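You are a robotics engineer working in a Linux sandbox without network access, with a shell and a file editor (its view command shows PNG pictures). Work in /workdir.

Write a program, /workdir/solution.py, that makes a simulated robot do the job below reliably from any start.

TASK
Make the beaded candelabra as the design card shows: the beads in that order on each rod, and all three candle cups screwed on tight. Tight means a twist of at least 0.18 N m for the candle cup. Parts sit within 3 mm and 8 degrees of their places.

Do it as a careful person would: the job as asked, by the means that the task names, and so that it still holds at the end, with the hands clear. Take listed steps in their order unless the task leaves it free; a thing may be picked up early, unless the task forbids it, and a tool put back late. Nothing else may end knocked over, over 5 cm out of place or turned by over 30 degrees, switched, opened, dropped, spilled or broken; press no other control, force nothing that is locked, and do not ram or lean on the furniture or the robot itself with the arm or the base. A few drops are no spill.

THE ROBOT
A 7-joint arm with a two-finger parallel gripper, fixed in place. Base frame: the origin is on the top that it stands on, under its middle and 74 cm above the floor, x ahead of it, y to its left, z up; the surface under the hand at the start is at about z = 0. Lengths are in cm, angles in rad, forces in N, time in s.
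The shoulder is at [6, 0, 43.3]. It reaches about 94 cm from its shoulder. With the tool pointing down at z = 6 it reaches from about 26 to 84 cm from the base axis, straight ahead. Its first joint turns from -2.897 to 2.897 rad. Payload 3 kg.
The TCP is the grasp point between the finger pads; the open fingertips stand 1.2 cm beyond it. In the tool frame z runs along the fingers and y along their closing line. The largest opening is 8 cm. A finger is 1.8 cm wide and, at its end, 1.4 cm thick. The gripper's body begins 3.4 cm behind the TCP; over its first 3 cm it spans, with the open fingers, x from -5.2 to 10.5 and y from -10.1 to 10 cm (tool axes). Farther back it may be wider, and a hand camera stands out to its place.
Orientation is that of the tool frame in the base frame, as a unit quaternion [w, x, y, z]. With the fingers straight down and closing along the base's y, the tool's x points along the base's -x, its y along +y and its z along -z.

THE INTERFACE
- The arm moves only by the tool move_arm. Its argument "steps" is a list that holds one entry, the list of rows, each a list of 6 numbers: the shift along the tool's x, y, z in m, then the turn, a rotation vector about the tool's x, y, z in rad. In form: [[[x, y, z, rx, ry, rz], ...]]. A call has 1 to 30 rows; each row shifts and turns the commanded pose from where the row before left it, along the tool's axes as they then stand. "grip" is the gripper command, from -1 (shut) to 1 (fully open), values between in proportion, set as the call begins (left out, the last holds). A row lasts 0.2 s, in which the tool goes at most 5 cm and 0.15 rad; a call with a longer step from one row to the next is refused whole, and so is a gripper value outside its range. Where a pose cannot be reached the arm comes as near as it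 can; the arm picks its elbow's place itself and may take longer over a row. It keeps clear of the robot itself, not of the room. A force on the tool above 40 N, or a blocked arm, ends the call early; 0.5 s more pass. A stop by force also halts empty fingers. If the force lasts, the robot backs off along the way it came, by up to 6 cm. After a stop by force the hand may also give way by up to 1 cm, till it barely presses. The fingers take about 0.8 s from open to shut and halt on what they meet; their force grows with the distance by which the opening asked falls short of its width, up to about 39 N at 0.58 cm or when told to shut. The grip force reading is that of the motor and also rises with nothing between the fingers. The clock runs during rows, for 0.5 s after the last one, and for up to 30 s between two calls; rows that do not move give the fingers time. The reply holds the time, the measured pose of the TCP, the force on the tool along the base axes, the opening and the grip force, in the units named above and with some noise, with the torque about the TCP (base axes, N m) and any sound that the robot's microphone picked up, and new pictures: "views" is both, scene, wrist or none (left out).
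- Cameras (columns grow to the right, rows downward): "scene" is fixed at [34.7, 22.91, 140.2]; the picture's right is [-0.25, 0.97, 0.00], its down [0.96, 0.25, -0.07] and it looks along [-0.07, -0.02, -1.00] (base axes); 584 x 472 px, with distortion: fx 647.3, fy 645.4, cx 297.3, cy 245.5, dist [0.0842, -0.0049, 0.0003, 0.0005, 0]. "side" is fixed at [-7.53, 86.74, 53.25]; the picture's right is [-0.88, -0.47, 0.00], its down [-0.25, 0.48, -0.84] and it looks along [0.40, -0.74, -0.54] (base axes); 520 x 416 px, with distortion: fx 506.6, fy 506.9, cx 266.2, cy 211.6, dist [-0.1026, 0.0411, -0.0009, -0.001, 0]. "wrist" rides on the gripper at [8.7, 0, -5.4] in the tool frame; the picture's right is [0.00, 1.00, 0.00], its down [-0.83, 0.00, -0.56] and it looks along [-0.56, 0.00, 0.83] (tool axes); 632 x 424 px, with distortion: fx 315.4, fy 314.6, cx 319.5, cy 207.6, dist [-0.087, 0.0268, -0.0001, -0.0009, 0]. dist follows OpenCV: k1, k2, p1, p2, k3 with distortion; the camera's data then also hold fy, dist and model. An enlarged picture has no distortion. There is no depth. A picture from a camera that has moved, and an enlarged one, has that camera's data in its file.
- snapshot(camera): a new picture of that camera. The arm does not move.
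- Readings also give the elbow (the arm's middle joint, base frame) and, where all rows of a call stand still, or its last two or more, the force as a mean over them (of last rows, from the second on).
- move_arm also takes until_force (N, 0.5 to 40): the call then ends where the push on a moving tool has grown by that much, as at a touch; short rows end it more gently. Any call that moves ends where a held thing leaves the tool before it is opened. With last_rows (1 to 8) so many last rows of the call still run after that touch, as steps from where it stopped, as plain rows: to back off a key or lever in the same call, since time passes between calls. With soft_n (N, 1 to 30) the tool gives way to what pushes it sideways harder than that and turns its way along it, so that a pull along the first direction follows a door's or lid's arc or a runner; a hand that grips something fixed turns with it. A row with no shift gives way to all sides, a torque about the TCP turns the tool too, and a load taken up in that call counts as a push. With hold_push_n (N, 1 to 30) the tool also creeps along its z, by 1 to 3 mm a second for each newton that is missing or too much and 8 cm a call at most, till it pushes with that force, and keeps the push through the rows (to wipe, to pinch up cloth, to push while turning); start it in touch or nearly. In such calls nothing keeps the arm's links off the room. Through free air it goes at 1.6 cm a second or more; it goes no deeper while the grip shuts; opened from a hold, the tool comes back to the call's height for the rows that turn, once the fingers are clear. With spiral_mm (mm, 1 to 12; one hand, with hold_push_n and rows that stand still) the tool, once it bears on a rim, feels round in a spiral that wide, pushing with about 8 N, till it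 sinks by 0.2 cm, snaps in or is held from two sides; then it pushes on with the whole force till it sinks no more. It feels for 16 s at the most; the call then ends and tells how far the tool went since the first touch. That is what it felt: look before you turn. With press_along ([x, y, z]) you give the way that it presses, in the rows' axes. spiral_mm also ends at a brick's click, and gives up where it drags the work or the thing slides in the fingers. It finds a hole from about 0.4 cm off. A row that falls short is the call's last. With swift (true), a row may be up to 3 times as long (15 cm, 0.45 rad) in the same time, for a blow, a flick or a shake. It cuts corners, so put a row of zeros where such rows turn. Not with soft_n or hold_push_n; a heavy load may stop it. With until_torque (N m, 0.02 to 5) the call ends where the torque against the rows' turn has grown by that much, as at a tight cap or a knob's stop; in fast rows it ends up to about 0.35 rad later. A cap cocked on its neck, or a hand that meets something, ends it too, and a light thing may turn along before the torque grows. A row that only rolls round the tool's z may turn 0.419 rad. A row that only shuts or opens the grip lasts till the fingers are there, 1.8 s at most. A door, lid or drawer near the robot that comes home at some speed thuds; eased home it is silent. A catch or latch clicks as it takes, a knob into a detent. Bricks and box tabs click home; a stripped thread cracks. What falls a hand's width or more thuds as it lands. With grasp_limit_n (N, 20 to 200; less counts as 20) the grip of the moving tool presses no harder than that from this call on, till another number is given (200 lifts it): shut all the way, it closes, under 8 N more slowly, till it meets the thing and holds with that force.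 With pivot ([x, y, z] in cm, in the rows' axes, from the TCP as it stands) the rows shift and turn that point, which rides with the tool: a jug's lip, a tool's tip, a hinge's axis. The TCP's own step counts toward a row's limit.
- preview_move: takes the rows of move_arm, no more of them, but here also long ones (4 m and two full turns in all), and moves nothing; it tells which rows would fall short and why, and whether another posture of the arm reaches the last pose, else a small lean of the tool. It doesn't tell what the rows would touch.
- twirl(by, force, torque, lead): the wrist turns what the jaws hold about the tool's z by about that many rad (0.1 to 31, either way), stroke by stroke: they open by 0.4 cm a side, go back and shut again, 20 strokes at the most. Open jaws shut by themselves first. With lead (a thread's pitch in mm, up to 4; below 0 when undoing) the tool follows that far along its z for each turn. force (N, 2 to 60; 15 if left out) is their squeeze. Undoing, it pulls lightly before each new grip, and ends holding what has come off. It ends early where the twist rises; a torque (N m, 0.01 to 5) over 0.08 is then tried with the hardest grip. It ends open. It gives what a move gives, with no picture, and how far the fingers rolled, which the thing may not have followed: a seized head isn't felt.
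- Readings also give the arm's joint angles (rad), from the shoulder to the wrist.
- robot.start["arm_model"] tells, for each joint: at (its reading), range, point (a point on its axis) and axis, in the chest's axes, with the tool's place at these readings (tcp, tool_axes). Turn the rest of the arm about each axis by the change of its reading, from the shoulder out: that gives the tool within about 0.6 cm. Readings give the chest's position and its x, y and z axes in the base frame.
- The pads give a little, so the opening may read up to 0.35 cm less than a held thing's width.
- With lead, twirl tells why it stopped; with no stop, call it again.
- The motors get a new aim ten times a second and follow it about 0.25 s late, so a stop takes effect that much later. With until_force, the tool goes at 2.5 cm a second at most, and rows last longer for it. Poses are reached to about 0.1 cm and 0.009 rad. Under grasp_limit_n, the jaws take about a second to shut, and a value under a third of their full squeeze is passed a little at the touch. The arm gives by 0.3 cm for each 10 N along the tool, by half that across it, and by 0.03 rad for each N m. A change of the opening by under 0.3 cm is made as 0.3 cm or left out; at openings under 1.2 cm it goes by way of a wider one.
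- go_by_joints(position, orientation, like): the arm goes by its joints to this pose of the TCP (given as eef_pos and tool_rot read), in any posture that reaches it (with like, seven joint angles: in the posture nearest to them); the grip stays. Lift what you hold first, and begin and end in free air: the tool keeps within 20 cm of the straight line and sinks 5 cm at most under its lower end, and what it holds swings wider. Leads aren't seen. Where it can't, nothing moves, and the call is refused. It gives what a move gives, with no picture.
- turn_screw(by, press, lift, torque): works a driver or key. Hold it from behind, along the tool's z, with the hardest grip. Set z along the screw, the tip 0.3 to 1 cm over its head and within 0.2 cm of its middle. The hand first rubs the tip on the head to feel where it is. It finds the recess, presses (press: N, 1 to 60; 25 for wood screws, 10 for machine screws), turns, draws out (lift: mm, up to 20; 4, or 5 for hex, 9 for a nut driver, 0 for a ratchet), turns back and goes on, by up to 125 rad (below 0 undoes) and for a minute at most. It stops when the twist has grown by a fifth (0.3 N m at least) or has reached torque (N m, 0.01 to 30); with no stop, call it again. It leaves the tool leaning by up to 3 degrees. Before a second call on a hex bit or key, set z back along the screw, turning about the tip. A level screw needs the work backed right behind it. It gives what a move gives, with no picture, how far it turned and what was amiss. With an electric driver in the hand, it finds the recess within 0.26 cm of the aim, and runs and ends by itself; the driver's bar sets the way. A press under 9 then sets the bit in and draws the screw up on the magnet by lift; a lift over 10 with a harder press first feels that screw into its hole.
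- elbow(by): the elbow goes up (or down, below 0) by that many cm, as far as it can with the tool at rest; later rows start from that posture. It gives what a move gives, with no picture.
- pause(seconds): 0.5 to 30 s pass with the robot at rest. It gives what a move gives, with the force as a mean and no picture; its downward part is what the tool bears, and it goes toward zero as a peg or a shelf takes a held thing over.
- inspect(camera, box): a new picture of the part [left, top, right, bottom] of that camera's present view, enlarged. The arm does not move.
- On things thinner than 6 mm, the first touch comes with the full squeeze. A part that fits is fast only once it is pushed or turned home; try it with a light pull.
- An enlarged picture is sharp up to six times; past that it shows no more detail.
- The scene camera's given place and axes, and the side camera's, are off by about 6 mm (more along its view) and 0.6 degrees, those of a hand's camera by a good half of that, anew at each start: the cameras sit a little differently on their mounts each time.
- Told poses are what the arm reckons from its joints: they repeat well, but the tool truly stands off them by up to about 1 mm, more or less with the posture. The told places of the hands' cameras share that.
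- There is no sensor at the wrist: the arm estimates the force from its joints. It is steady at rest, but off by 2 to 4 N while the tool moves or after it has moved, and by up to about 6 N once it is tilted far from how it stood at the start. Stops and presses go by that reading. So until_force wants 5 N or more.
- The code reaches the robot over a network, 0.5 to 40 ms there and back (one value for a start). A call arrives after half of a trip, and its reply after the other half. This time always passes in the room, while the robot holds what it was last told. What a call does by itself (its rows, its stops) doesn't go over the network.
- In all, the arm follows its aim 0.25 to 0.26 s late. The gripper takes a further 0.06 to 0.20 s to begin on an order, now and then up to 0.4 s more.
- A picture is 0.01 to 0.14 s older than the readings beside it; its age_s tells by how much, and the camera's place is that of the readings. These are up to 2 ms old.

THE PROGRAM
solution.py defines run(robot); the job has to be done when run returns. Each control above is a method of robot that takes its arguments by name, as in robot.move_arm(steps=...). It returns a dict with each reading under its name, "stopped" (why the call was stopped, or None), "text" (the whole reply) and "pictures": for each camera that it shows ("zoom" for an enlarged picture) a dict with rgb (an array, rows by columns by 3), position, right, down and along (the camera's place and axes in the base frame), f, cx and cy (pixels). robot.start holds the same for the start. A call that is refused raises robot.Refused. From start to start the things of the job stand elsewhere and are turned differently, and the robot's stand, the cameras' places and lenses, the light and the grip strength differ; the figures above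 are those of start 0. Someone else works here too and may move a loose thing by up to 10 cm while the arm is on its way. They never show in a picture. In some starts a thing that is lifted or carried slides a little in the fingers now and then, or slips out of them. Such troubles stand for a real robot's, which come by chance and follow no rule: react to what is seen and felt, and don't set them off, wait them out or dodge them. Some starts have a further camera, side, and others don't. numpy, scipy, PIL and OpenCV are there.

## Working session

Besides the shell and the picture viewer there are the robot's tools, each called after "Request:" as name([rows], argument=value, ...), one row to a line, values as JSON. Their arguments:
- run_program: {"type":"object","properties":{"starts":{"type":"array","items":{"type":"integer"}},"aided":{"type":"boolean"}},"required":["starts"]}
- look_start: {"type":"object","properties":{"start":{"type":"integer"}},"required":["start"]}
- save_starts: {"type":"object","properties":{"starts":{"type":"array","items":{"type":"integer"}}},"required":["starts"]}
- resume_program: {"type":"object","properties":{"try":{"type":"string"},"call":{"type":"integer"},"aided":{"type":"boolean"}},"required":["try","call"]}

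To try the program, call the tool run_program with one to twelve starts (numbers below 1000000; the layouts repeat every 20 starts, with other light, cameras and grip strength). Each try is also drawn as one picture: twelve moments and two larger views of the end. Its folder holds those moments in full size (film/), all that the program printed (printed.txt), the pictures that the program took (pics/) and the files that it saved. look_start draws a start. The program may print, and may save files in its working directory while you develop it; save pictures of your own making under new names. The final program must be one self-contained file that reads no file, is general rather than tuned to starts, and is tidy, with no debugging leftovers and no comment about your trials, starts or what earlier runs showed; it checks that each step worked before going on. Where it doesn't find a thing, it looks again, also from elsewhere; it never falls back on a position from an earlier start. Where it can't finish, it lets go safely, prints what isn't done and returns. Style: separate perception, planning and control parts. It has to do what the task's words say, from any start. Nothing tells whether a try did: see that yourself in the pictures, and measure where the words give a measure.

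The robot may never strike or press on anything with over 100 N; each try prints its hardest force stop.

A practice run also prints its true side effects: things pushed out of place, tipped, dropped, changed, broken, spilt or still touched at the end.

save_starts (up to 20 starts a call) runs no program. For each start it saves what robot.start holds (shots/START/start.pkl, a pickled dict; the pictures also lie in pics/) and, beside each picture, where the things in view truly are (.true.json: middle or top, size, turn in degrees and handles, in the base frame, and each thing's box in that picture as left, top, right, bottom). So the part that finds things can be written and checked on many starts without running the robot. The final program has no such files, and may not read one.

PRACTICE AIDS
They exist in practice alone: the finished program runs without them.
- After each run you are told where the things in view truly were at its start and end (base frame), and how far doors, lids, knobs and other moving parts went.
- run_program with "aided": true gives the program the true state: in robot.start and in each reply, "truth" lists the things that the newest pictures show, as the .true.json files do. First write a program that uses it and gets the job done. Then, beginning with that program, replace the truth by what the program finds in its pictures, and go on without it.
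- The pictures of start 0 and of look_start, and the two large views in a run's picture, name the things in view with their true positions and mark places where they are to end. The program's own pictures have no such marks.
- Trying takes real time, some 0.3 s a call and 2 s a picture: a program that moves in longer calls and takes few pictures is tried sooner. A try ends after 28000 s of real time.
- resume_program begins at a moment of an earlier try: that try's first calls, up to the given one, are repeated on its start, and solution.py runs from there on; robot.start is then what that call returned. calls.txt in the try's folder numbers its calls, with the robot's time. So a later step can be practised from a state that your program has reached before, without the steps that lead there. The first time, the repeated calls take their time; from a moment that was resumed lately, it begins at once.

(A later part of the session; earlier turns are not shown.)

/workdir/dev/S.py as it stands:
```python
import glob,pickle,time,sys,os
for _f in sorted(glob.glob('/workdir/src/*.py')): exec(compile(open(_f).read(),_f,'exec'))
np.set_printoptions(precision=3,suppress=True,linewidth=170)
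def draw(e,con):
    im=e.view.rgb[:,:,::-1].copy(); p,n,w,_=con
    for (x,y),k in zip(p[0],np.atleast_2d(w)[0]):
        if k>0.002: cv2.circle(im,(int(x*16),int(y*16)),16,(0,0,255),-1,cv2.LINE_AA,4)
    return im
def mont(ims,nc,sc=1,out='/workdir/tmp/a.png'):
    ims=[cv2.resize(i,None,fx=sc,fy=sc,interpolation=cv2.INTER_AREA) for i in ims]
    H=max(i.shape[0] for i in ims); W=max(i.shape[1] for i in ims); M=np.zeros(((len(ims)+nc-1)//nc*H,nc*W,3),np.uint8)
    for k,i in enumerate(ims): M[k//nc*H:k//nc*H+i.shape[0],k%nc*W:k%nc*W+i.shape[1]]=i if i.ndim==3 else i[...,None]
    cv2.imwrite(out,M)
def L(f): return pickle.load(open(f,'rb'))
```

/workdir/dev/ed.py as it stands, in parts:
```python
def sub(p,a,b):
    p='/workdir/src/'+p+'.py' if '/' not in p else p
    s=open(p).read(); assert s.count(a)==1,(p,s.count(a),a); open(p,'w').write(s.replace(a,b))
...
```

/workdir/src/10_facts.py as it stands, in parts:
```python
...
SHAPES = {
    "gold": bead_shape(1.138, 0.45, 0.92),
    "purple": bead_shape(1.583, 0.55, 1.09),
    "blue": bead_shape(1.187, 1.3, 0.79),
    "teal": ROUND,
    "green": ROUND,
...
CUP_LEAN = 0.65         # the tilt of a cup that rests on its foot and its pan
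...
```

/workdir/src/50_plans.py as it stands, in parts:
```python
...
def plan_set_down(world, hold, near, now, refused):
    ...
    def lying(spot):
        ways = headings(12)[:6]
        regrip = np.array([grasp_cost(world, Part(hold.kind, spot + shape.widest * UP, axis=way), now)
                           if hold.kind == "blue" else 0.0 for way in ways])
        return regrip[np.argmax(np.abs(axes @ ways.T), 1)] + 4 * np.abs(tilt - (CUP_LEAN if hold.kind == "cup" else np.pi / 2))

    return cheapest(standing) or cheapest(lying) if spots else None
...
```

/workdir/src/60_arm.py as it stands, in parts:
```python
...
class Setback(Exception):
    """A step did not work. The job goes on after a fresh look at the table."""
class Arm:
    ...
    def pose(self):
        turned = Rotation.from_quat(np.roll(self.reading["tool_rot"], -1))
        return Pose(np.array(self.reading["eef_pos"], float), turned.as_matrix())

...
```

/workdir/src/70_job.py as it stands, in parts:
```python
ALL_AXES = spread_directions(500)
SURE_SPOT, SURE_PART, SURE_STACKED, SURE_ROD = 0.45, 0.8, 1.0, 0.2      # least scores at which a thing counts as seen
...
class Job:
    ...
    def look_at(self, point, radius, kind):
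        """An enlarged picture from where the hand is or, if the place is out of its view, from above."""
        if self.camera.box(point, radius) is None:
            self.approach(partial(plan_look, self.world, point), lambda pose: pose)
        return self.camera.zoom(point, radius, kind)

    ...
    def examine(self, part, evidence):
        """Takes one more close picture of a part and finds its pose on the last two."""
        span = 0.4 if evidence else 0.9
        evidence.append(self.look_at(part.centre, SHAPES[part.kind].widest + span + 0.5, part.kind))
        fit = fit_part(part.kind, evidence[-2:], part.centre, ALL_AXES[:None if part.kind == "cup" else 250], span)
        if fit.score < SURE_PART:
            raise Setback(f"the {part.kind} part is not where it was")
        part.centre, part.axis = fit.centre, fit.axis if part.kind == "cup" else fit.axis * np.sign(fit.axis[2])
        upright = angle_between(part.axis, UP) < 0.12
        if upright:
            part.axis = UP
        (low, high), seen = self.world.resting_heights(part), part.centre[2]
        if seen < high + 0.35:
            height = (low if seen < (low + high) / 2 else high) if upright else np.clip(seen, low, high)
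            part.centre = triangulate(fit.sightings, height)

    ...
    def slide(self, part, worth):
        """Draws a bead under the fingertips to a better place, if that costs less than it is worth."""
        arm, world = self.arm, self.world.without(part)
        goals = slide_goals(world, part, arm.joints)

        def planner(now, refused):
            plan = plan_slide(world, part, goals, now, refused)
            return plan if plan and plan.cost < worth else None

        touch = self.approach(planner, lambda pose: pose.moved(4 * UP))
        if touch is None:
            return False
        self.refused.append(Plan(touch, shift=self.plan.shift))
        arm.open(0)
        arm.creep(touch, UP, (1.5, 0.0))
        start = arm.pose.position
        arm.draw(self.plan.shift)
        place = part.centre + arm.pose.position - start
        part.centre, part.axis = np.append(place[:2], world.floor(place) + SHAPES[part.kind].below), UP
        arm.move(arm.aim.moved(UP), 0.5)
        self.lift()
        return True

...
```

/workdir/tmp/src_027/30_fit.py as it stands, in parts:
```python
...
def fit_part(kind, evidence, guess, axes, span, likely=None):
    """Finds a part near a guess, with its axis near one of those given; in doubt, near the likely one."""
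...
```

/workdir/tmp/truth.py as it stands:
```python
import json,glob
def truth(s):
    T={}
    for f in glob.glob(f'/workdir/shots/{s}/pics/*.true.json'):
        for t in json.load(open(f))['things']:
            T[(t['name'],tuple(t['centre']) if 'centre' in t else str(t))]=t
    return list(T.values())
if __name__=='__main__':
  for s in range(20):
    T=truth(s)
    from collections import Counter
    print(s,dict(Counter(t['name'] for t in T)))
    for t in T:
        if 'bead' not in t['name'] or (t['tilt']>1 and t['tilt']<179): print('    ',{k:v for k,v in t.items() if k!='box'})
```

```bash
cd /workdir; cat src/30_fit.py; awk 'length>120 {print FILENAME": "FNR}' src/*.py; cut -c1-150 tmp/ma.txt | head
```

```text
class Evidence:
    """The edges in one enlarged picture and, for a part, where its colour is."""

    def __init__(self, view, near, colour=None):
        self.view = view
        self.scale = view.focal[0] / view.depth(near)
        log = cv2.GaussianBlur(np.log(view.rgb.astype(np.float32) + 6), (0, 0), 1.3)
        dx, dy = (cv2.Sobel(log, -1, *order) / 8 for order in ((1, 0), (0, 1)))
        a, b = np.sum(dx * dx - dy * dy, -1), np.sum(2 * dx * dy, -1)
        energy = np.hypot(a, b) + 1e-12
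        strength, way = np.sqrt(energy), np.arctan2(b, a) / 2
        grid = np.dstack(np.meshgrid(np.arange(a.shape[1]), np.arange(a.shape[0])))
        step = np.dstack([np.cos(way), np.sin(way)])
        crest = (strength >= sample(strength, grid + step)) & (strength > sample(strength, grid - step))
        weight = crest * energy / (energy + (3 * np.median(strength) + 0.003) ** 2)
        self.edges = np.dstack([weight * a / energy, weight * b / energy]).astype(np.float32)
        self.colour = np.zeros(a.shape, np.float32) if colour is None else colour.astype(np.float32)
        self.levels = {}

    def level(self, blur):
        """Edge directions and colour, smoothed over `blur` cm."""
        if blur not in self.levels:
            sigma = max(blur * self.scale, 1.0)
            edges = cv2.GaussianBlur(self.edges, (0, 0), sigma) * sigma * 2.4
            edges /= np.maximum(np.linalg.norm(edges, axis=-1, keepdims=True), 1)
            self.levels[blur] = edges, cv2.GaussianBlur(self.colour, (0, 0), sigma)
        return self.levels[blur]

    def lines(self, points, tangents):
        """Short lines in space as pixels with normals."""
        pixels = self.view.project(points)
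        along = unit(self.view.project(points + 0.01 * tangents) - pixels)
        return pixels.astype(np.float32), np.stack([along[..., 1], -along[..., 0]], -1).astype(np.float32)

    def part_contours(self, shape, centres, axes, count=64):
        """Pixels, normals and weights of a part's outline and rings, and the outline's length."""
        eye = self.view.origin - centres
        reach = np.linalg.norm(eye, axis=-1, keepdims=True)
        sight, axis = (eye / reach)[:, None], axes[:, None]
        phase = (np.arange(count) + 0.5) * 2 * np.pi / count
        cos, sin = np.cos(phase)[:, None], np.sin(phase)[:, None]
        first = unit(np.cross(self.view.axes[:, 1], sight))
        outward = cos * first + sin * np.cross(sight, first)
        normal = unit(outward + sight * shape.radius / reach[:, None])
        lean = np.sum(normal * axis, -1, keepdims=True)
        profile = np.array(shape.outline)
        table = np.linspace(-1, 1, 201)
        touch = profile[np.argmax(np.sqrt(1 - table ** 2)[:, None] * profile[:, 0]
                                  + table[:, None] * profile[:, 1], 1)]
        touch = touch[np.rint(lean[..., 0] * 100 + 100).astype(int)]
        points = [centres[:, None] + touch[..., :1] * unit(normal - lean * axis) + touch[..., 1:] * axis]
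        tangents = [np.cross(sight, outward)]
        weights = [np.full(lean.shape[:2], 1.0 / count)]
        first, second = across(axis)
        radial = cos[::2] * first + sin[::2] * second
        for radius, height, facing, weight in shape.rings:
            middle = centres[:, None] + height * axis
            seen = facing * np.sum(unit(self.view.origin - middle) * axis, -1)
            points.append(middle + radius * radial)
            tangents.append(np.cross(axis, radial))
            weights.append(np.repeat(ramp(seen, 0.1, 0.3) * weight * 2 / count, radial.shape[1], 1))
        pixels, normals = self.lines(np.concatenate(points, 1), np.concatenate(tangents, 1))
        normals[:, :count] *= np.sign(np.sum(
            normals[:, :count] * (pixels[:, :count] - pixels[:, :count].mean(1, keepdims=True)), -1))[..., None]
        return pixels, normals, np.concatenate(weights, 1), count

    def rod_contours(self, tips, bare):
        """The same for the end of a rod: its dome, its sides and both edges of its thread."""
        sight = unit(self.view.origin - tips[0])
        side = unit(np.cross(UP, sight))
        toward, arc = np.cross(side, UP), np.linspace(0.15, np.pi - 0.15, 16)[:, None]
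        drops = np.linspace(DOME_RADIUS, min(bare, 2.4), 14)[:, None]
        pieces = [(s * ROD_RADIUS * side - drops * UP, UP + 0 * drops, 0.3) for s in (1, -1)]
        for bulge, radius, drop, weight in ((np.cross(sight, side), DOME_RADIUS, DOME_RADIUS, 0.4),
                                            (toward, DOME_RADIUS, DOME_RADIUS, 0.2),
                                            (toward, ROD_RADIUS, THREAD_END, 0.25 * (bare > 1.6))):
            pieces.append((radius * (np.cos(arc) * side + np.sin(arc) * bulge) - drop * UP,
                           np.cos(arc) * bulge - np.sin(arc) * side, weight))
        points, tangents = (np.concatenate([piece[i] for piece in pieces]) for i in (0, 1))
        weights = np.concatenate([np.full(len(p), weight / len(p)) for p, _, weight in pieces])
        return *self.lines(tips[:, None] + points, tangents), weights / weights.sum(), 0

    def match(self, pixels, normals, weights, outline, blur):
        """How well contours lie on edges, and how well the outline encloses the colour."""
        edges, colour = self.level(blur)
        nx, ny = normals[..., 0], normals[..., 1]
        found = sample(edges, pixels)
        score = np.sum(weights * (found[..., 0] * (nx * nx - ny * ny) + found[..., 1] * 2 * nx * ny - 0.15), -1)
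        if outline:
            rim, step = pixels[..., :outline, :], normals[..., :outline, :] * np.float32((0.05 + blur) * self.scale)
            score += 0.6 * np.mean(sample(colour, rim - step) - sample(colour, rim + step), -1)
        return score

    def search(self, contours, guess, span, blur):
        """For each set of contours its best match over sideways shifts, and the shifted place."""
        steps = np.arange(-span, span + 0.01, 1.25 * blur)
        shifts = np.dstack(np.meshgrid(steps, steps)).reshape(-1, 2)
        scores = np.array([self.match(contours[0] + np.float32(s * self.scale), *contours[1:], blur) for s in shifts])
        return scores.max(0), guess + shifts[scores.argmax(0)] @ self.view.axes[:, :2].T


def climb(score, start, spread, stages):
    """Improves a guess by ever closer random trials. Returns it with its score."""
    rng = np.random.default_rng(0)
    for blur, rounds in stages:
        for size in np.geomspace(1.0, 0.3, rounds) * blur:
            trials = start + rng.normal(0, size, (90, len(spread))) @ spread
            trials[0] = start
            scores = score(trials, blur)
            start = trials[np.argsort(-scores)[:6]].mean(0)
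    return start, scores.max()


def refine_part(shape, evidence, pose, stages):
    """Improves a part's middle and axis, given as six numbers, on one picture."""
    def score(trials, blur):
        return evidence.match(*evidence.part_contours(shape, trials[:, :3], unit(trials[:, 3:])), blur)

    sight, spread = unit(evidence.view.origin - pose[:3]), np.eye(6)
    spread[:3, :3] = 0.6 * np.eye(3) + 1.3 * np.outer(sight, sight)
    return climb(score, np.append(pose[:3], unit(pose[3:])), spread, stages)


def triangulate(sightings, height=None, depth_error=0.015):
    """The point that suits pairs of camera place and seen point, and a known height."""
    normal, target = np.zeros((3, 3)), np.zeros(3)
    if height is not None:
        normal, target = np.outer(UP, UP) / 0.06 ** 2, UP * height / 0.06 ** 2
    for origin, point in sightings:
        along = np.outer(unit(point - origin), unit(point - origin))
        weight = ((np.eye(3) - along) / 0.002 ** 2 + along / depth_error ** 2) / np.sum((point - origin) ** 2)
        normal, target = normal + weight, target + weight @ point
    return np.linalg.solve(normal, target)


def axis_gap(kind, a, b):
    """The angle between two axes; a bead is the same either way up."""
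    angle = angle_between(a, b)
    return angle if kind == "cup" else np.minimum(angle, np.pi - angle)


@dataclass
class Fit:
    """A part as the pictures show it."""
    sightings: list
    axis: np.ndarray
    score: float

    @property
    def centre(self):
        return triangulate(self.sightings)

    def centre_near(self, expected):
        """The middle, with its distance from the camera taken from an expected place if the picture agrees."""
        origin, point = self.sightings[-1]
        sight = unit(point - origin)
        further = (expected - point) @ sight
        agrees = abs(further) < 0.4 and np.linalg.norm(expected - point - further * sight) < 0.2
        return point + 0.75 * further * sight * agrees


def fit_part(kind, evidence, guess, axes, span, likely=None):
    """Finds a part near a guess, with its axis near one of those given; in doubt, near the likely one."""
    def doubt(axis):
        return 0.0 if likely is None else 0.35 * np.minimum(axis_gap(kind, axis, likely), 0.6)

    shape, found = SHAPES[kind], []
    scores, places = zip(*(e.search(e.part_contours(shape, np.tile(guess, (len(axes), 1)), axes, 32), guess, span, 0.08)
                           for e in evidence))
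    scores = np.mean(scores, 0) - doubt(axes)
    while len(found) < 4 and scores.max() > -1:
        best = np.argmax(scores)
        poses, matches = zip(*(refine_part(shape, e, np.append(p[best], axes[best]), ((0.08, 4), (0.035, 4)))
                               for e, p in zip(evidence, places)))
        axis = unit(np.sum(poses, 0)[3:])
        found.append((np.mean(matches) - max(angle_between(p[3:], axis) for p in poses), axis, poses))
        scores[axis_gap(kind, axes, axes[best]) < 0.35] = -1
    score, _, poses = max(found, key=lambda f: f[0] - doubt(f[1]))
    poses = [refine_part(shape, e, p, ((0.035, 3), (0.015, 6)))[0] for e, p in zip(evidence, poses)]
    axis = unit(sum(unit(p[3:]) * e.scale for e, p in zip(evidence, poses)))
    return Fit([(e.view.origin, p[:3]) for e, p in zip(evidence, poses)], axis, score)


def fit_rod(evidence, rod, span):
    """A sighting of a rod's tip near where it is thought to be, with its score."""
    def score(tips, blur):
        return evidence.match(*evidence.rod_contours(tips, rod.bare), blur)

    _, places = evidence.search(evidence.rod_contours(rod.tip[None], rod.bare), rod.tip, span, 0.035)
    tip, match = climb(score, places[0], evidence.view.axes[:, :2].T, ((0.035, 2), (0.015, 4)))
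    return (evidence.view.origin, tip), match


src/50_plans.py: 327
```

```bash
cd /workdir; for i in $(seq 1 56); do pgrep -f mock.py >/dev/null || break; sleep 10; done; cut -c1-150 tmp/ma.txt | grep -vE 'plan_grasp \[|put down|plan_set_down' | head -120
```

```text
=== layout 0
   TIGHT swing 0.4 [31.4 14.6 37.1] [28.7 15.8 29.6]
   slid gold [-2.772  1.148  0.   ] [ 19.478 -20.602   0.45 ]
0 left [] calls 1281 sim 1472 cpu 41 [26. 26. 26.] far 64 swings 194
=== layout 1
   plan_grasp NONE
   TIGHT swing 1.0 [37.8 13.2 20.4] [33.5  6.8 19.1]
1 left [] calls 1210 sim 1361 cpu 24 [26. 26. 26.] far 56 swings 159
=== layout 2
   plan_threading NONE
   transit NONE [22.5 -1.5 19.1] [-0.6  0.1  0.7  2.8  2.8 -0.4  0.1] [ 11.5 -22.1  19.1] [-2.3  0.4  1.1  2.7  2.7 -0.5  0.8] 0.0s
   transit NONE [22.5 -1.5 19.1] [-0.6  0.1  0.7  2.8  2.8 -0.4  0.1] [ 11.5 -22.1  19.1] [-2.3  0.4  1.1  2.7  2.7 -0.5  0.8] 0.0s
   plan_grasp NONE
   plan_slide [ -1.1 -24.    2.5] yaw -137 pitch -20 roll -12 cost 25.1 [-0.4  0.3 -0.7  2.9  2.1 -0.3 -0.9] 3.5s
   TIGHT swing 0.9 [  2.4 -22.4  18.4] [ -1.1 -24.   19.1]
   slid gold [-3.  0.  0.] [ -3.   -24.5    0.45]
   TIGHT swing -0.5 [ -4.1 -24.   19.1] [ -1.4 -21.3  17.2]
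   plan_slide NONE
   TIGHT swing -0.9 [ -0.7 -22.2  19.1] [ -2.9 -24.4  19.1]
   TIGHT swing -0.8 [ -2.9 -24.4  19.1] [ 13.3 -24.9  20.2]
fetch second outer cup [25.  25.   5.2 25.  25.  25.  25. ] 0.1s
   plan_turning NONE
   plan_turning NONE
   plan_turning NONE
   UNREACHABLE [30.721 -3.537 27.367]
2 left [] calls 1232 sim 1393 cpu 96 [26. 26. 26.] far 59 swings 168
=== layout 3
   plan_slide [ 22.1 -35.9   2.3] yaw -75 pitch -30 roll 0 cost 18.6 [ 0.4  0.6 -1.2  2.7  2.3  0.3 -1.6] 0.6s
   slid gold [-5.543  2.296  0.   ] [ 16.457 -33.454   0.45 ]
3 left [] calls 1200 sim 1353 cpu 23 [26. 26. 26.] far 50 swings 156
=== layout 4
4 left [] calls 1242 sim 1414 cpu 27 [26. 26. 26.] far 57 swings 183
=== layout 5
5 left [] calls 1183 sim 1331 cpu 15 [26. 26. 26.] far 58 swings 156
=== layout 6
6 left [] calls 1214 sim 1370 cpu 18 [26. 26. 26.] far 60 swings 165
=== layout 7
   slid gold [-2.772 -1.148 -0.   ] [ 18.978 -18.898   0.45 ]
7 left [] calls 1230 sim 1391 cpu 37 [26. 26. 26.] far 61 swings 169
=== layout 8
8 left [] calls 1200 sim 1343 cpu 24 [26. 26. 26.] far 75 swings 150
=== layout 9
   TIGHT swing -0.2 [36.  49.  19.1] [32.7 56.2 19.1]
   plan_slide [ 26.  -26.2   2.3] yaw -90 pitch -20 roll 0 cost 21.1 [ 0.3  0.3 -0.8  2.7  2.2 -0.1 -1.1] 1.1s
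9 left [] calls 1154 sim 1273 cpu 30 [26. 26. 26.] far 62 swings 128
=== layout 10
   plan_slide [ 29.7 -35.4   3.5] yaw -116 pitch -19 roll 23 cost 9.4 [-1.4  0.2  0.3  2.5 -2.4  0.2 -2.9] 1.2s
10 left [] calls 1172 sim 1307 cpu 28 [26. 26. 26.] far 57 swings 142
=== layout 11
11 left [] calls 1180 sim 1324 cpu 15 [26. 26. 26.] far 59 swings 154
=== layout 12
   TIGHT swing -0.4 [32.4 17.7 31.7] [30.8 13.7 29.1]
12 left [] calls 1194 sim 1352 cpu 21 [26. 26. 26.] far 65 swings 165
=== layout 13
   plan_grasp NONE
   slid purple [ 1.148  2.772 -0.   ] [25.398 -0.228  0.55 ]
13 left [] calls 1213 sim 1379 cpu 45 [26. 26. 26.] far 65 swings 170
=== layout 14
   plan_grasp NONE
   slid gold [-2.772  1.148  0.   ] [ 19.728 -21.602   0.45 ]
   TIGHT swing 1.0 [43.3 34.8 19.1] [20.6 22.9 19.1]
14 left [] calls 1202 sim 1359 cpu 26 [26. 26. 26.] far 62 swings 162
=== layout 15
   UNREACHABLE [25.224 14.669 27.367]
15 left [] calls 1330 sim 1525 cpu 28 [26. 26. 26.] far 52 swings 208
=== layout 16
   TIGHT swing 1.0 [33.4  4.6 33.1] [38.8 -0.4 34.3]
   plan_grasp NONE
   TIGHT swing 0.5 [25.2 56.2 25.1] [24.6 53.5 24.3]
   plan_slide [ 33.3 -24.7   2.4] yaw 45 pitch 40 roll 0 cost 12.9 [-0.4  0.2 -0.2  2.6 -0.9  0.8 -0.5] 0.8s
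   slid gold [ 5.543 -2.296  0.   ] [ 38.793 -27.046   0.45 ]
16 left [] calls 1289 sim 1487 cpu 33 [26. 26. 26.] far 65 swings 198
=== layout 17
   plan_grasp NONE
   plan_slide NONE
Setback: the fingers do not get hold of the gold part
   UNREACHABLE [21.369 14.003 27.367]
   plan_slide [ 68.3 -22.    2.6] yaw 116 pitch 40 roll 11 cost 19.9 [-0.3  0.6 -0.   1.9 -1.3  0.7 -1.3] 0.6s
   TIGHT swing -1.5 [ 62.6 -20.4  22. ] [ 69.2 -21.4  19.1]
   TIGHT swing -1.5 [ 69.2 -21.4  19.1] [ 69.5 -21.8  20.1]
   plan_slide [ 68.6 -22.2   2.6] yaw 116 pitch 40 roll 11 cost 19.7 [-0.1  0.6 -0.2  1.9 -1.1  0.6 -1.3] 1.1s
   TIGHT swing -0.2 [ 73.  -22.7  38. ] [ 69.5 -21.7  22.1]
   plan_slide [ 68.6 -22.2   2.6] yaw 116 pitch 40 roll 11 cost 19.7 [-0.1  0.6 -0.2  1.9 -1.1  0.6 -1.3] 1.2s
   slid gold [6. 0. 0.] [ 75.75 -22.     0.45]
   slid gold [ 1.148  2.772 -0.   ] [ 76.898 -19.228   0.45 ]
   plan_slide [17.5 17.3  3.2] yaw 15 pitch 40 roll 0 cost 9.8 [ 0.5 -0.   0.3  2.9  0.4  1.   0.2] 1.2s
   slid gold [ 4.243 -4.243 -0.   ] [21.743 13.007  1.25 ]
17 left [] calls 1344 sim 1557 cpu 110 [26. 26. 26.] far 74 swings 220
=== layout 18
   transit NONE [ 12.9 -38.9  34.1] [-1.4 -0.4 -0.   2.9 -0.   0.4 -3.1] [23.5 13.8 19.1] [-1.3 -0.3  1.7  2.8 -2.3 -0.4 -0.7] 0.6s
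   transit NONE [ 12.9 -38.9  34.1] [-1.4 -0.4 -0.   2.9 -0.   0.4 -3.1] [23.5 13.8 19.1] [ 1.7  0.2 -1.2  2.8 -2.6 -0.3 -0.1] 0.8s
18 left [] calls 1182 sim 1326 cpu 27 [26. 26. 26.] far 70 swings 152
=== layout 19
   slid gold [ 2.121 -2.121  0.   ] [42.371 17.129  0.45 ]
   TIGHT swing 0.4 [32.3 25.3 22.1] [34.2 -2.5 22.1]
   transit NONE [ 28.  -19.8  19.1] [-0.2  0.3 -0.7  2.5 -2.7 -0.4 -0.6] [33.5 -3.7 17.9] [-0.2 -0.1  0.   3.   0.   0.2 -1.3] 0.0s
19 left [] calls 1201 sim 1356 cpu 25 [26. 26. 26.] far 52 swings 162
```

```bash
cd /workdir; grep -n -B6 -A6 'plan_grasp NONE' tmp/m_17.txt | cut -c1-170 | head -40; ls runs | tail -30; grep -E 'base|SLID|Setback' runs/027_start37/printed.txt | cut -c1-600; cat dev/t16.py
```

```text
1-=== layout 17
2:   plan_grasp NONE
3:   plan_grasp NONE
4-   plan_slide NONE
5:   plan_grasp NONE
6-Setback: the fingers do not get hold of the gold part
7-   UNREACHABLE [21.369 14.003 27.367]
8-   plan_grasp [ 69.9 -22.1   1.5] yaw -45 pitch -20 roll 0 cost 13.2 [-0.1  0.6 -0.2  1.9 -0.1  0.3  0.6] 0.9s
9-   plan_grasp [ 69.4 -21.7   2.3] yaw -60 pitch -25 roll 0 cost 10.0 [ 0.   0.7 -0.3  2.  -0.4  0.3  1.2] 0.4s
10-   plan_slide [ 68.3 -22.    2.6] yaw 116 pitch 40 roll 11 cost 19.9 [-0.3  0.6 -0.   1.9 -1.3  0.7 -1.3] 0.6s
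11-   plan_grasp [ 69.4 -21.7   2.3] yaw -50 pitch -25 roll 0 cost 10.5 [ 0.   0.7 -0.4  2.  -0.2  0.2  0.8] 0.4s
12-   plan_grasp [ 69.2 -21.4   2.1] yaw -45 pitch 20 roll 0 cost 22.6 [-0.4  0.9 -0.   1.4  0.2  1.2  0.3] 1.5s
13-   plan_grasp [ 69.2 -21.4   2.1] yaw -45 pitch 20 roll 0 cost 22.6 [-0.4  0.9 -0.   1.4  0.2  1.2  0.3] 1.6s
14-   TIGHT swing -1.5 [ 62.6 -20.4  22. ] [ 69.2 -21.4  19.1]
15:   plan_grasp NONE
16:   plan_grasp NONE
17:   plan_grasp NONE
18-   TIGHT swing -1.5 [ 69.2 -21.4  19.1] [ 69.5 -21.8  20.1]
19-   plan_grasp [ 69.7 -21.8   2.3] yaw -60 pitch -25 roll 0 cost 10.3 [ 0.   0.7 -0.3  1.9 -0.4  0.3  1.2] 0.5s
20-   plan_slide [ 68.6 -22.2   2.6] yaw 116 pitch 40 roll 11 cost 19.7 [-0.1  0.6 -0.2  1.9 -1.1  0.6 -1.3] 1.1s
21-   plan_grasp [ 69.7 -21.8   2.3] yaw -55 pitch -25 roll 0 cost 11.8 [ 0.   0.7 -0.4  2.  -0.3  0.2  1. ] 0.4s
22:   plan_grasp NONE
23:   plan_grasp NONE
24:   plan_grasp NONE
25-   TIGHT swing -0.2 [ 73.  -22.7  38. ] [ 69.5 -21.7  22.1]
26-   plan_grasp [ 69.7 -21.8   2.3] yaw -60 pitch -25 roll 0 cost 10.3 [ 0.   0.7 -0.3  1.9 -0.4  0.3  1.2] 0.4s
27-   plan_slide [ 68.6 -22.2   2.6] yaw 116 pitch 40 roll 11 cost 19.7 [-0.1  0.6 -0.2  1.9 -1.1  0.6 -1.3] 1.2s
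28-   slid gold [6. 0. 0.] [ 75.75 -22.     0.45]
29-   plan_grasp [ 75.6 -21.6   1.4] yaw -100 pitch -10 roll 0 cost 8.3 [-0.1  0.9 -0.2  1.4  0.   0.9  1.5] 0.5s
30-   plan_grasp [ 75.8 -21.8   1.4] yaw -100 pitch -10 roll 0 cost 8.5 [-0.1  0.9 -0.2  1.4  0.   0.9  1.5] 0.5s
31-   slid gold [ 1.148  2.772 -0.   ] [ 76.898 -19.228   0.45 ]
32:   plan_grasp NONE
33:   plan_grasp NONE
34-   plan_slide [17.5 17.3  3.2] yaw 15 pitch 40 roll 0 cost 9.8 [ 0.5 -0.   0.3  2.9  0.4  1.   0.2] 1.2s
35-   slid gold [ 4.243 -4.243 -0.   ] [21.743 13.007  1.25 ]
36-17 left [] calls 1344 sim 1557 cpu 110 [26. 26. 26.] far 74 swings 220
023_start22
023_start24
023_start26
023_start28
023_start29
023_start35
024_start18
024_start8
026_start13
026_start17
026_start2
027_start23
027_start27
027_start30
027_start31
027_start32
027_start33
027_start34
027_start36
027_start37
027_start38
027_start39
027_start42
028_start31
029_start31
030_start31
031_start13
031_start14
031_start16
031_start3
[77 56s] base [42.12  0.41] 8.4 sc 0.94 mount [-0.13  0.1   0.57 -0.    0.    0.  ] purple(57,-11)0.96 teal(17,25)0.96 gold(21,27)0.96 cup(26,34)0.96 gold(62,-5)0.96 gold(52,-16)0.95 cup(29,26)0.95 blue(45,-8)0.95 blue(35,18)0.94 purple(64,-17)0.94 green(24,15)0.94 gold(61,-24)0.94 green(10,33)0.92 blue(18,30)0.90 gold(18,17)0.87 cup(69,-12)0.76 teal(75,-14)0.74 gold(70,-22)0.70 10.6s
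[96 92s] Setback: the gold part has left the fingers
[173 150s] base [42.11  0.42] 8.4 sc 0.94 mount [-0.12  0.1   0.58 -0.    0.   -0.  ] gold(21,27)0.97 purple(57,-11)0.97 teal(17,25)0.96 cup(26,34)0.96 gold(62,-5)0.95 purple(64,-17)0.95 blue(45,-8)0.94 cup(29,26)0.94 gold(52,-16)0.94 green(24,15)0.94 blue(35,18)0.94 gold(61,-24)0.94 green(10,33)0.93 blue(18,30)0.90 gold(18,17)0.86 cup(69,-12)0.78 teal(75,-14)0.73 gold(70,-22)0.70 10.4s
[376 430s] SLID True worth inf [17.38 17.18  1.26] -> [21.7  12.95  1.25]
[434 496s] SLID False worth 18.2 [ 69.86 -21.93   0.92] -> [ 69.86 -21.93   0.92]
from S import *
out=[]
for l in map(int,sys.argv[1:]):
    w=L(f'../tmp/w{l}.pkl'); o=w['ortho'].copy(); c=w['clutter']
    o[c>27]=(0.55*o[c>27]+[110,0,0]).astype(np.uint8); o[c==27]=(0.55*o[c==27]+[110,110,0]).astype(np.uint8)
    m=(c>0)&(c<27); o[m]=(0.6*o[m]+np.outer(np.minimum(c[m],15)/15,[0,0,100])).astype(np.uint8)
    cd=w['card']
    if cd:
        e=np.abs((GRID-cd.foot)@cd.back)<.2; o[e&(cd.beside(GRID)<0)]=(0,255,0)
    r=np.linalg.norm(GRID-SHOULDER[:2],axis=-1); o[np.abs(r-60)<.2]=255
    o=cv2.resize(o[::-1,::-1],None,fx=.5,fy=.5,interpolation=cv2.INTER_AREA); cv2.putText(o,str(l),(5,20),0,.7,(255,255,0),2); out.append(o)
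cv2.imwrite('../tmp/a.png',np.vstack([np.hstack(out[i:i+5]) for i in range(0,len(out),5)])[...,::-1])
```

```bash
cd /workdir; cat > tmp/e1.py <<'EOF'
import sys; sys.path.insert(0,'dev')
from ed import *
sub('src/70_job.py','''        span = 0.4 if evidence else 0.9
        evidence.append(self.look_at(part.centre, SHAPES[part.kind].widest + span + 0.5, part.kind))
        fit = fit_part(part.kind, evidence[-2:], part.centre, ALL_AXES[:None if part.kind == "cup" else 250], span)
        if fit.score < SURE_PART:
            raise Setback(f"the {part.kind} part is not where it was")
''','''        axes = ALL_AXES[:None if part.kind == "cup" else 250]
        for span in (0.4,) if evidence else (0.9, 2.0):
            latest = self.look_at(part.centre, SHAPES[part.kind].widest + span + 0.5, part.kind)
            fit = fit_part(part.kind, evidence[-1:] + [latest], part.centre, axes, span)
            if fit.score > SURE_PART:
                break
        else:
            raise Setback(f"the {part.kind} part is not where it was")
        evidence.append(latest)
''')
sub('src/70_job.py','''        place = part.centre + arm.pose.position - start
''','''        place = part.centre + 0.83 * (arm.pose.position - start)       # the bead lags behind the fingers
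''')
sub('src/50_plans.py','''        return regrip[np.argmax(np.abs(axes @ ways.T), 1)] + 4 * np.abs(tilt - (CUP_LEAN if hold.kind == "cup" else np.pi / 2))
''','''        at_rest = CUP_LEAN if hold.kind == "cup" else np.pi / 2
        return regrip[np.argmax(np.abs(axes @ ways.T), 1)] + 4 * np.abs(tilt - at_rest)
''')
EOF
python3 tmp/e1.py; awk 'length>120 {print FILENAME": "FNR}' src/*.py; bash dev/build.sh; cd dev; timeout 200 python3 mock.py 5 | tail -2
```

```text
2123 solution.py
=== layout 5
5 left [] calls 1183 sim 1331 cpu 15 [26. 26. 26.] far 58 swings 156
```

Request:
run_program(starts=[62,53,56,59,43,51,40,44,46,48,55,57])

```text
start 62: the program ran to its end; ended at 2254 s after 1783 calls; force stops 0; side effects: none; picture: runs/032_start62/film.png
truly, at the start (base frame, cm): candelabra base middle [30.8, -3.6, 7.5], turned -14.0 degrees; spacer bead middle [53.2, 13.4, 1.3], turned -72.0 degrees; round bead middle [49.2, 19.5, 2.1], turned 82.0 degrees; barrel bead middle [57.4, 18.1, 2.1], turned 122.0 degrees; spacer bead middle [41.4, 12.6, 1.3], turned 162.0 degrees; spacer bead middle [6.3, -21.7, 1.3], turned -39.0 degrees; round bead middle [1.0, -41.9, 1.3], turned 46.0 degrees; barrel bead middle [11.6, -17.3, 2.1], turned -68.0 degrees; spacer bead middle [22.1, -31.1, 1.3], turned -75.0 degrees; spacer bead middle [-0.1, -24.5, 0.5], turned 25.0 degrees; round bead middle [53.1, 23.0, 2.1], turned 82.0 degrees; disc bead middle [24.5, -26.0, 1.4], turned -107.0 degrees; barrel bead middle [45.7, 7.8, 2.1], turned 162.0 degrees; disc bead middle [16.6, -28.9, 1.4], turned -117.0 degrees; round bead middle [45.3, 16.1, 2.1], turned -118.0 degrees; spacer bead middle [14.2, -24.0, 1.3], turned 171.0 degrees
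truly, at the end (base frame, cm): candelabra base middle [30.7, -3.6, 7.5], turned -14.0 degrees; spacer bead middle [39.0, -5.7, 9.0], turned -76.0 degrees; round bead middle [38.9, -5.6, 4.7], turned -72.0 degrees; barrel bead middle [30.8, -3.5, 8.4], turned -48.0 degrees; spacer bead middle [39.0, -5.6, 3.0], turned 7.0 degrees; spacer bead middle [22.5, -1.5, 3.0], turned 84.0 degrees; round bead middle [22.5, -1.5, 4.7], turned 64.0 degrees; barrel bead middle [22.5, -1.5, 7.3], turned 33.0 degrees; spacer bead middle [30.8, -3.6, 13.7], turned 100.0 degrees; round bead middle [30.8, -3.6, 12.0], turned -102.0 degrees; disc bead middle [30.7, -3.6, 6.5], turned -63.0 degrees; barrel bead middle [38.9, -5.6, 7.3], turned 119.0 degrees; disc bead middle [30.8, -3.6, 10.2], turned -91.0 degrees; round bead middle [30.7, -3.5, 4.7], turned -22.0 degrees; spacer bead middle [22.5, -1.5, 9.0], turned 64.0 degrees; candle cup middle [22.5, -1.5, 11.2], turned 96.0 degrees
], 0.58, 35.0, '')
[1778 2249s] WRING 0.46 idle -0.02 [ 0.    0.01 -0.06  0.02  0.03  0.32  0.03  0.17  0.27  0.49  0.48  0.58]
[1779 2250s] stroke 27.1 True True [30.68 -3.67 15.78] [ 0.3  0.3 -0.7  2.7 -2.4 -0.3 -1.3] F ([-2.1, -0.1, 1.0], 0.56, 35.2, '')
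[1783 2253s] !! move_arm [30.64, -3.58, 26.36] [-2.0, 1.2, 0.3] 5.24 ['out of reach, approached as far as the arm can: row 2 (row 2: joint 5, 6 at its end (1 is at the shoulder); short by 1.0 cm and 0.0 rad)']
The candelabra is complete.
                                                                                                                                                                                                                                                                                                                                                                                                                                                                                                                                                                                                                                                                                                                                                                                                                                                                                                                                                                                                                                                                                                                                                                                                                                                                                                                                                                                                                                                                                                                                                                                                                                                                                                                                                                                                                                                                                                                                                                                                                                                                                END

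start 53: the program ran to its end; ended at 2135 s after 1881 calls; force stops 0; side effects: none; picture: runs/032_start53/film.png
truly, at the start (base frame, cm): candelabra base middle [33.5, 13.5, 7.5], turned -90.0 degrees; spacer bead middle [40.4, 44.4, 1.3], turned 90.0 degrees; round bead middle [26.5, 43.6, 2.1], turned 130.0 degrees; barrel bead middle [33.0, 48.8, 2.1], turned 170.0 degrees; spacer bead middle [27.9, 30.1, 0.9], turned -69.0 degrees; spacer bead middle [40.5, -10.3, 1.3], turned -74.0 degrees; round bead middle [53.3, -20.7, 1.3], turned 14.0 degrees; barrel bead middle [25.5, -15.0, 2.1], turned 174.0 degrees; spacer bead middle [33.7, -12.0, 1.3], turned -148.0 degrees; spacer bead middle [44.4, -23.4, 1.3], turned 155.0 degrees; round bead middle [45.2, 49.5, 1.4], turned 50.0 degrees; disc bead middle [24.2, -3.0, 0.9], turned -1.0 degrees; barrel bead middle [33.8, 37.8, 2.1], turned 170.0 degrees; disc bead middle [33.9, -17.2, 1.4], turned -108.0 degrees; round bead middle [26.5, 38.4, 2.1], turned -70.0 degrees; spacer bead middle [42.2, -4.5, 1.3], turned 111.0 degrees
truly, at the end (base frame, cm): candelabra base middle [33.3, 13.6, 7.5], turned -89.0 degrees; spacer bead middle [33.3, 13.7, 3.1], turned -6.0 degrees; round bead middle [33.4, 5.1, 4.7], turned 26.0 degrees; barrel bead middle [33.3, 13.7, 8.4], turned 63.0 degrees; spacer bead middle [33.5, 5.2, 3.0], turned 153.0 degrees; spacer bead middle [33.1, 22.1, 3.0], turned -144.0 degrees; round bead middle [33.1, 22.1, 4.7], turned 11.0 degrees; barrel bead middle [33.2, 22.1, 7.3], turned 35.0 degrees; spacer bead middle [33.2, 22.2, 9.0], turned -60.0 degrees; spacer bead middle [33.3, 13.6, 13.7], turned -179.0 degrees; round bead middle [33.3, 13.6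, 12.0], turned 43.0 degrees; disc bead middle [33.3, 13.7, 6.5], turned 171.0 degrees; barrel bead middle [33.4, 5.2, 7.3], turned 37.0 degrees; disc bead middle [33.3, 13.6, 10.2], turned -127.0 degrees; round bead middle [33.3, 13.7, 4.7], turned 51.0 degrees; spacer bead middle [33.4, 5.1, 9.0], turned -11.0 degrees
2s
[1853 2107s] d143 fit cup n1 c [33.31 13.57 16.54] d [-0.04  0.01 -0.01] ax [0.01 0.01 1.  ] sc 3.14 0.1s
[1856 2112s] creep True left [-0.01  0.01 -0.06] of 0.00 F [0.7, 0.0, 1.2] tilt 0.004
[1876 2129s] WRING 0.30 idle -0.17 [ 0.03 -0.01 -0.05  0.    0.01  0.    0.05  0.17  0.21  0.06  0.05  0.23  0.17  0.2   0.25  0.38  0.3   0.26]
[1877 2131s] stroke 22.8 True True [33.36 13.55 15.84] [ 0.3  0.1  0.2  2.9  0.1  0.2 -2.8] F ([0.6, 4.3, 0.7], 0.09, 43.5, '')
The candelabra is complete.
                                                                                                                                                                                                                                                                                                                                                                                                                                                                                                                                                                                                                                                                                                                                                                                                                                                                                                                                                                                                                                                                                                                                                                                                                                                                                                                                                                                                                                                                                                                                                                                                                                              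                                                                                                                                                                                                                                                                                                                                                                                                                                  END

start 56: the program ran to its end; ended at 1846 s after 1501 calls; force stops 0; side effects: none; picture: runs/032_start56/film.png
truly, at the start (base frame, cm): candelabra base middle [32.6, 13.0, 7.5], turned -84.0 degrees; spacer bead middle [34.7, 44.0, 1.3], turned 174.0 degrees; round bead middle [29.7, 43.9, 2.1], turned 94.0 degrees; barrel bead middle [31.1, 50.2, 2.1], turned -156.0 degrees; spacer bead middle [26.6, 30.1, 0.9], turned 71.0 degrees; spacer bead middle [24.5, -17.1, 1.3], turned 19.0 degrees; round bead middle [51.4, -12.9, 1.5], turned 54.0 degrees; barrel bead middle [27.3, 0.3, 1.3], turned -45.0 degrees; spacer bead middle [39.1, -10.4, 1.3], turned 157.0 degrees; spacer bead middle [33.1, -24.9, 0.9], turned 141.0 degrees; round bead middle [25.6, 56.8, 1.5], turned -49.0 degrees; disc bead middle [34.4, -6.5, 1.4], turned 74.0 degrees; barrel bead middle [39.6, 33.4, 2.1], turned 12.0 degrees; disc bead middle [32.2, -14.0, 1.4], turned -54.0 degrees; round bead middle [32.3, 38.7, 2.1], turned -115.0 degrees; spacer bead middle [41.9, -4.0, 1.3], turned -105.0 degrees
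truly, at the end (base frame, cm): candelabra base middle [32.5, 13.0, 7.5], turned -84.0 degrees; spacer bead middle [32.5, 12.9, 3.0], turned -17.0 degrees; round bead middle [31.7, 21.4, 4.7], turned -175.0 degrees; barrel bead middle [32.5, 12.9, 8.4], turned -112.0 degrees; spacer bead middle [33.4, 4.5, 3.0], turned -86.0 degrees; spacer bead middle [31.7, 21.4, 9.0], turned 140.0 degrees; round bead middle [33.4, 4.5, 4.7], turned 67.0 degrees; barrel bead middle [33.4, 4.5, 7.3], turned -167.0 degrees; spacer bead middle [31.7, 21.4, 3.0], turned 108.0 degrees; spacer bead middle [32.6, 13.0, 13.7], turned -109.0 degrees; round bead middle [32.6, 13.0, 12.0], turned -108.0 degrees; disc bead middle [32.5, 13.0, 6.5], turned 117.0 degrees; barrel bead middle [31.7, 21.4, 7.3], turned -12.0 degrees; disc bead middle [32.6, 12.9, 10.2], turned 110.0 degrees; round bead middle [32.5, 12.9, 4.7], turned 16.0 degrees; spacer bead middle [33.3, 4.5, 9.0], turned -11.0 degrees
3  0.04  0.14  0.1  -0.03  0.03  0.1   0.    0.08  0.1   0.16  0.16  0.24  0.2 ]
[1478 1826s] stroke 26.1 True False [32.49 12.92 15.82] [ 0.4  0.1  0.1  3.   0.3  0.2 -2.8] F ([-0.6, 2.3, 2.8], 0.21, 24.6, '')
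[1496 1840s] WRING 0.40 idle -0.02 [-0.    0.03 -0.    0.02 -0.03  0.06  0.2   0.19  0.23  0.24  0.26  0.36  0.39  0.34  0.53]
[1497 1841s] stroke 26.8 True True [32.49 12.93 15.82] [ 0.4  0.1  0.1  3.   0.2  0.2 -2.9] F ([-3.1, -1.4, 6.3], 0.51, 25.2, '')
The candelabra is complete.
                                                                                                                                                                                                                                                                                                                                                                                                                                                                                                                                                                                                                                                                                                                                                                                                                                                                                                                                                                                                                                                                                                                                                                                                                                                                                                                                                                                                                                                                                                                                                                                                                                                                                                                                                                                                                                                                                                                                                                                                                                                                                END

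start 59: the program ran to its end; ended at 1916 s after 1588 calls; force stops 0; side effects: none; picture: runs/032_start59/film.png
truly, at the start (base frame, cm): candelabra base middle [36.4, 3.7, 7.5], turned -90.0 degrees; spacer bead middle [38.7, 32.6, 1.3], turned -21.0 degrees; round bead middle [32.4, 25.3, 2.1], turned -123.0 degrees; barrel bead middle [33.0, 38.8, 2.1], turned 170.0 degrees; spacer bead middle [40.4, 19.3, 0.5], turned -29.0 degrees; spacer bead middle [26.5, -26.6, 1.3], turned 90.0 degrees; round bead middle [48.0, -21.7, 1.3], turned -166.0 degrees; barrel bead middle [37.9, -20.3, 2.1], turned -54.0 degrees; spacer bead middle [30.9, -25.7, 1.3], turned -7.0 degrees; spacer bead middle [26.5, -31.8, 1.3], turned 90.0 degrees; round bead middle [23.0, 42.8, 1.3], turned 2.0 degrees; disc bead middle [42.7, -12.4, 0.9], turned -157.0 degrees; barrel bead middle [34.5, 33.5, 2.1], turned -80.0 degrees; disc bead middle [33.5, -13.0, 1.0], turned 30.0 degrees; round bead middle [25.5, 26.2, 2.1], turned -99.0 degrees; spacer bead middle [28.0, -19.7, 1.3], turned 112.0 degrees
truly, at the end (base frame, cm): candelabra base middle [36.2, 3.7, 7.5], turned -90.0 degrees; spacer bead middle [36.2, 12.2, 3.0], turned 143.0 degrees; round bead middle [36.2, -4.8, 4.7], turned 22.0 degrees; barrel bead middle [36.3, 3.7, 8.4], turned 45.0 degrees; spacer bead middle [36.2, -4.8, 3.0], turned -106.0 degrees; spacer bead middle [36.2, 3.7, 3.0], turned -165.0 degrees; round bead middle [36.2, 12.2, 4.7], turned -4.0 degrees; barrel bead middle [36.2, -4.9, 7.3], turned 127.0 degrees; spacer bead middle [36.2, 12.2, 9.0], turned 50.0 degrees; spacer bead middle [36.2, 3.7, 13.7], turned 180.0 degrees; round bead middle [36.3, 3.7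, 12.0], turned 19.0 degrees; disc bead middle [36.2, 3.7, 6.5], turned -41.0 degrees; barrel bead middle [36.2, 12.2, 7.3], turned 101.0 degrees; disc bead middle [36.2, 3.7, 10.2], turned 63.0 degrees; round bead middle [36.2, 3.7, 4.7], turned -178.0 degrees; spacer bead middle [36.2, -4.8, 9.0], turned 87.0 degrees
5 -2.9] 0.2s
[1562 1891s] d151 fit cup n1 c [36.21  3.7  16.52] d [-0.03 -0.    0.02] ax [ 0.01 -0.    1.  ] sc 2.77 0.1s
[1565 1896s] creep True left [ 0.05  0.01 -0.05] of 0.00 F [1.4, 1.2, 2.3] tilt 0.005
[1583 1910s] WRING 0.38 idle 0.15 [ 0.01  0.02  0.02  0.   -0.06  0.19  0.23  0.23  0.21  0.23  0.16  0.34  0.33  0.34  0.38  0.47]
[1584 1912s] stroke 26.6 True True [36.11  3.86 15.78] [ 0.1  0.1  0.1  2.9  0.3  0.2 -2.7] F ([0.2, 4.7, 1.4], 0.62, 35.9, '')
The candelabra is complete.
                                                                                                                                                                                                                                                                                                                                                                                                                                                                                                                                                                                                                                                                                                                                                                                                                                                                                                                                                                                                                                                                                                                                                                                                                                                                                                                                                                                                                                                                                                                                                                                                                                               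                                                                                                                                                                                                                                                                                                                                                                                                                                 END

start 43: the program ran to its end; ended at 2040 s after 1869 calls; force stops 0; side effects: none; picture: runs/032_start43/film.png
truly, at the start (base frame, cm): candelabra base middle [37.9, 2.2, 7.5], turned 86.0 degrees; spacer bead middle [33.6, 30.8, 1.3], turned -20.0 degrees; round bead middle [26.5, 30.6, 2.1], turned 135.0 degrees; barrel bead middle [29.0, 42.5, 1.3], turned -27.0 degrees; spacer bead middle [29.1, 24.8, 1.3], turned 69.0 degrees; spacer bead middle [24.7, -27.6, 1.3], turned 91.0 degrees; round bead middle [29.5, -33.5, 2.1], turned 152.0 degrees; barrel bead middle [27.0, -16.7, 2.1], turned 131.0 degrees; spacer bead middle [31.1, -22.2, 1.3], turned -149.0 degrees; spacer bead middle [22.1, -35.9, 0.9], turned 169.0 degrees; round bead middle [23.0, 37.2, 2.1], turned 100.0 degrees; disc bead middle [39.1, -29.8, 1.4], turned -118.0 degrees; barrel bead middle [28.1, 19.5, 2.1], turned -60.0 degrees; disc bead middle [31.2, -27.4, 1.4], turned -109.0 degrees; round bead middle [42.4, 22.1, 2.1], turned -88.0 degrees; spacer bead middle [24.6, -22.4, 1.3], turned -29.0 degrees
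truly, at the end (base frame, cm): candelabra base middle [38.2, 2.2, 7.5], turned 87.0 degrees; spacer bead middle [38.7, 10.7, 9.0], turned 65.0 degrees; round bead middle [37.7, -6.3, 4.7], turned -142.0 degrees; barrel bead middle [38.2, 2.3, 8.4], turned 93.0 degrees; spacer bead middle [37.6, -6.3, 3.0], turned 47.0 degrees; spacer bead middle [38.2, 2.2, 3.0], turned 85.0 degrees; round bead middle [38.7, 10.7, 4.7], turned 162.0 degrees; barrel bead middle [38.7, 10.7, 7.3], turned 14.0 degrees; spacer bead middle [37.7, -6.3, 9.0], turned -102.0 degrees; spacer bead middle [38.1, 2.3, 13.7], turned 62.0 degrees; round bead middle [38.1, 2.3, 12.0], turned -7.0 degrees; disc bead middle [38.2, 2.2, 10.2], turned 43.0 degrees; barrel bead middle [37.6, -6.3, 7.3], turned -76.0 degrees; disc bead middle [38.2, 2.3, 6.5], turned 81.0 degrees; round bead middle [38.2, 2.3, 4.7], turned 144.0 degrees; spacer bead middle [38.7, 10.8, 3.0], turned -33.0 degrees
   0.3  0.1] 0.0s
[1844 2014s] d136 fit cup n1 c [38.14  2.22 16.63] d [0.16 0.05 0.13] ax [-0.01 -0.    1.  ] sc 3.16 0.1s
[1847 2019s] creep True left [-0.02 -0.04 -0.02] of 0.00 F [0.2, -0.1, -0.1] tilt 0.005
[1864 2034s] WRING 0.37 idle 0.14 [ 0.05  0.07 -0.04 -0.01 -0.05 -0.1   0.1   0.21  0.15  0.22  0.12  0.3   0.41  0.3   0.48]
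[1865 2036s] stroke 26.6 True True [38.24  2.27 15.82] [ 0.1  0.1 -0.   2.9  0.   0.1  0.3] F ([-0.2, 1.2, -6.6], 0.62, 38.7, '')
The candelabra is complete.
                                                                                                                                                                                                                                                                                                                                                                                                                                                                                                                                                                                                                                                                                                                                                                                                                                                                                                                                                                                                                                                                                                                                                                                                                                                                                                                                                                                                                                                                                                                                                                                                                                                                                                                                                                                                                                                                                                                                                                                                                                                                                END

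start 51: the program ran to its end; ended at 1773 s after 1572 calls; force stops 0; side effects: none; picture: runs/032_start51/film.png
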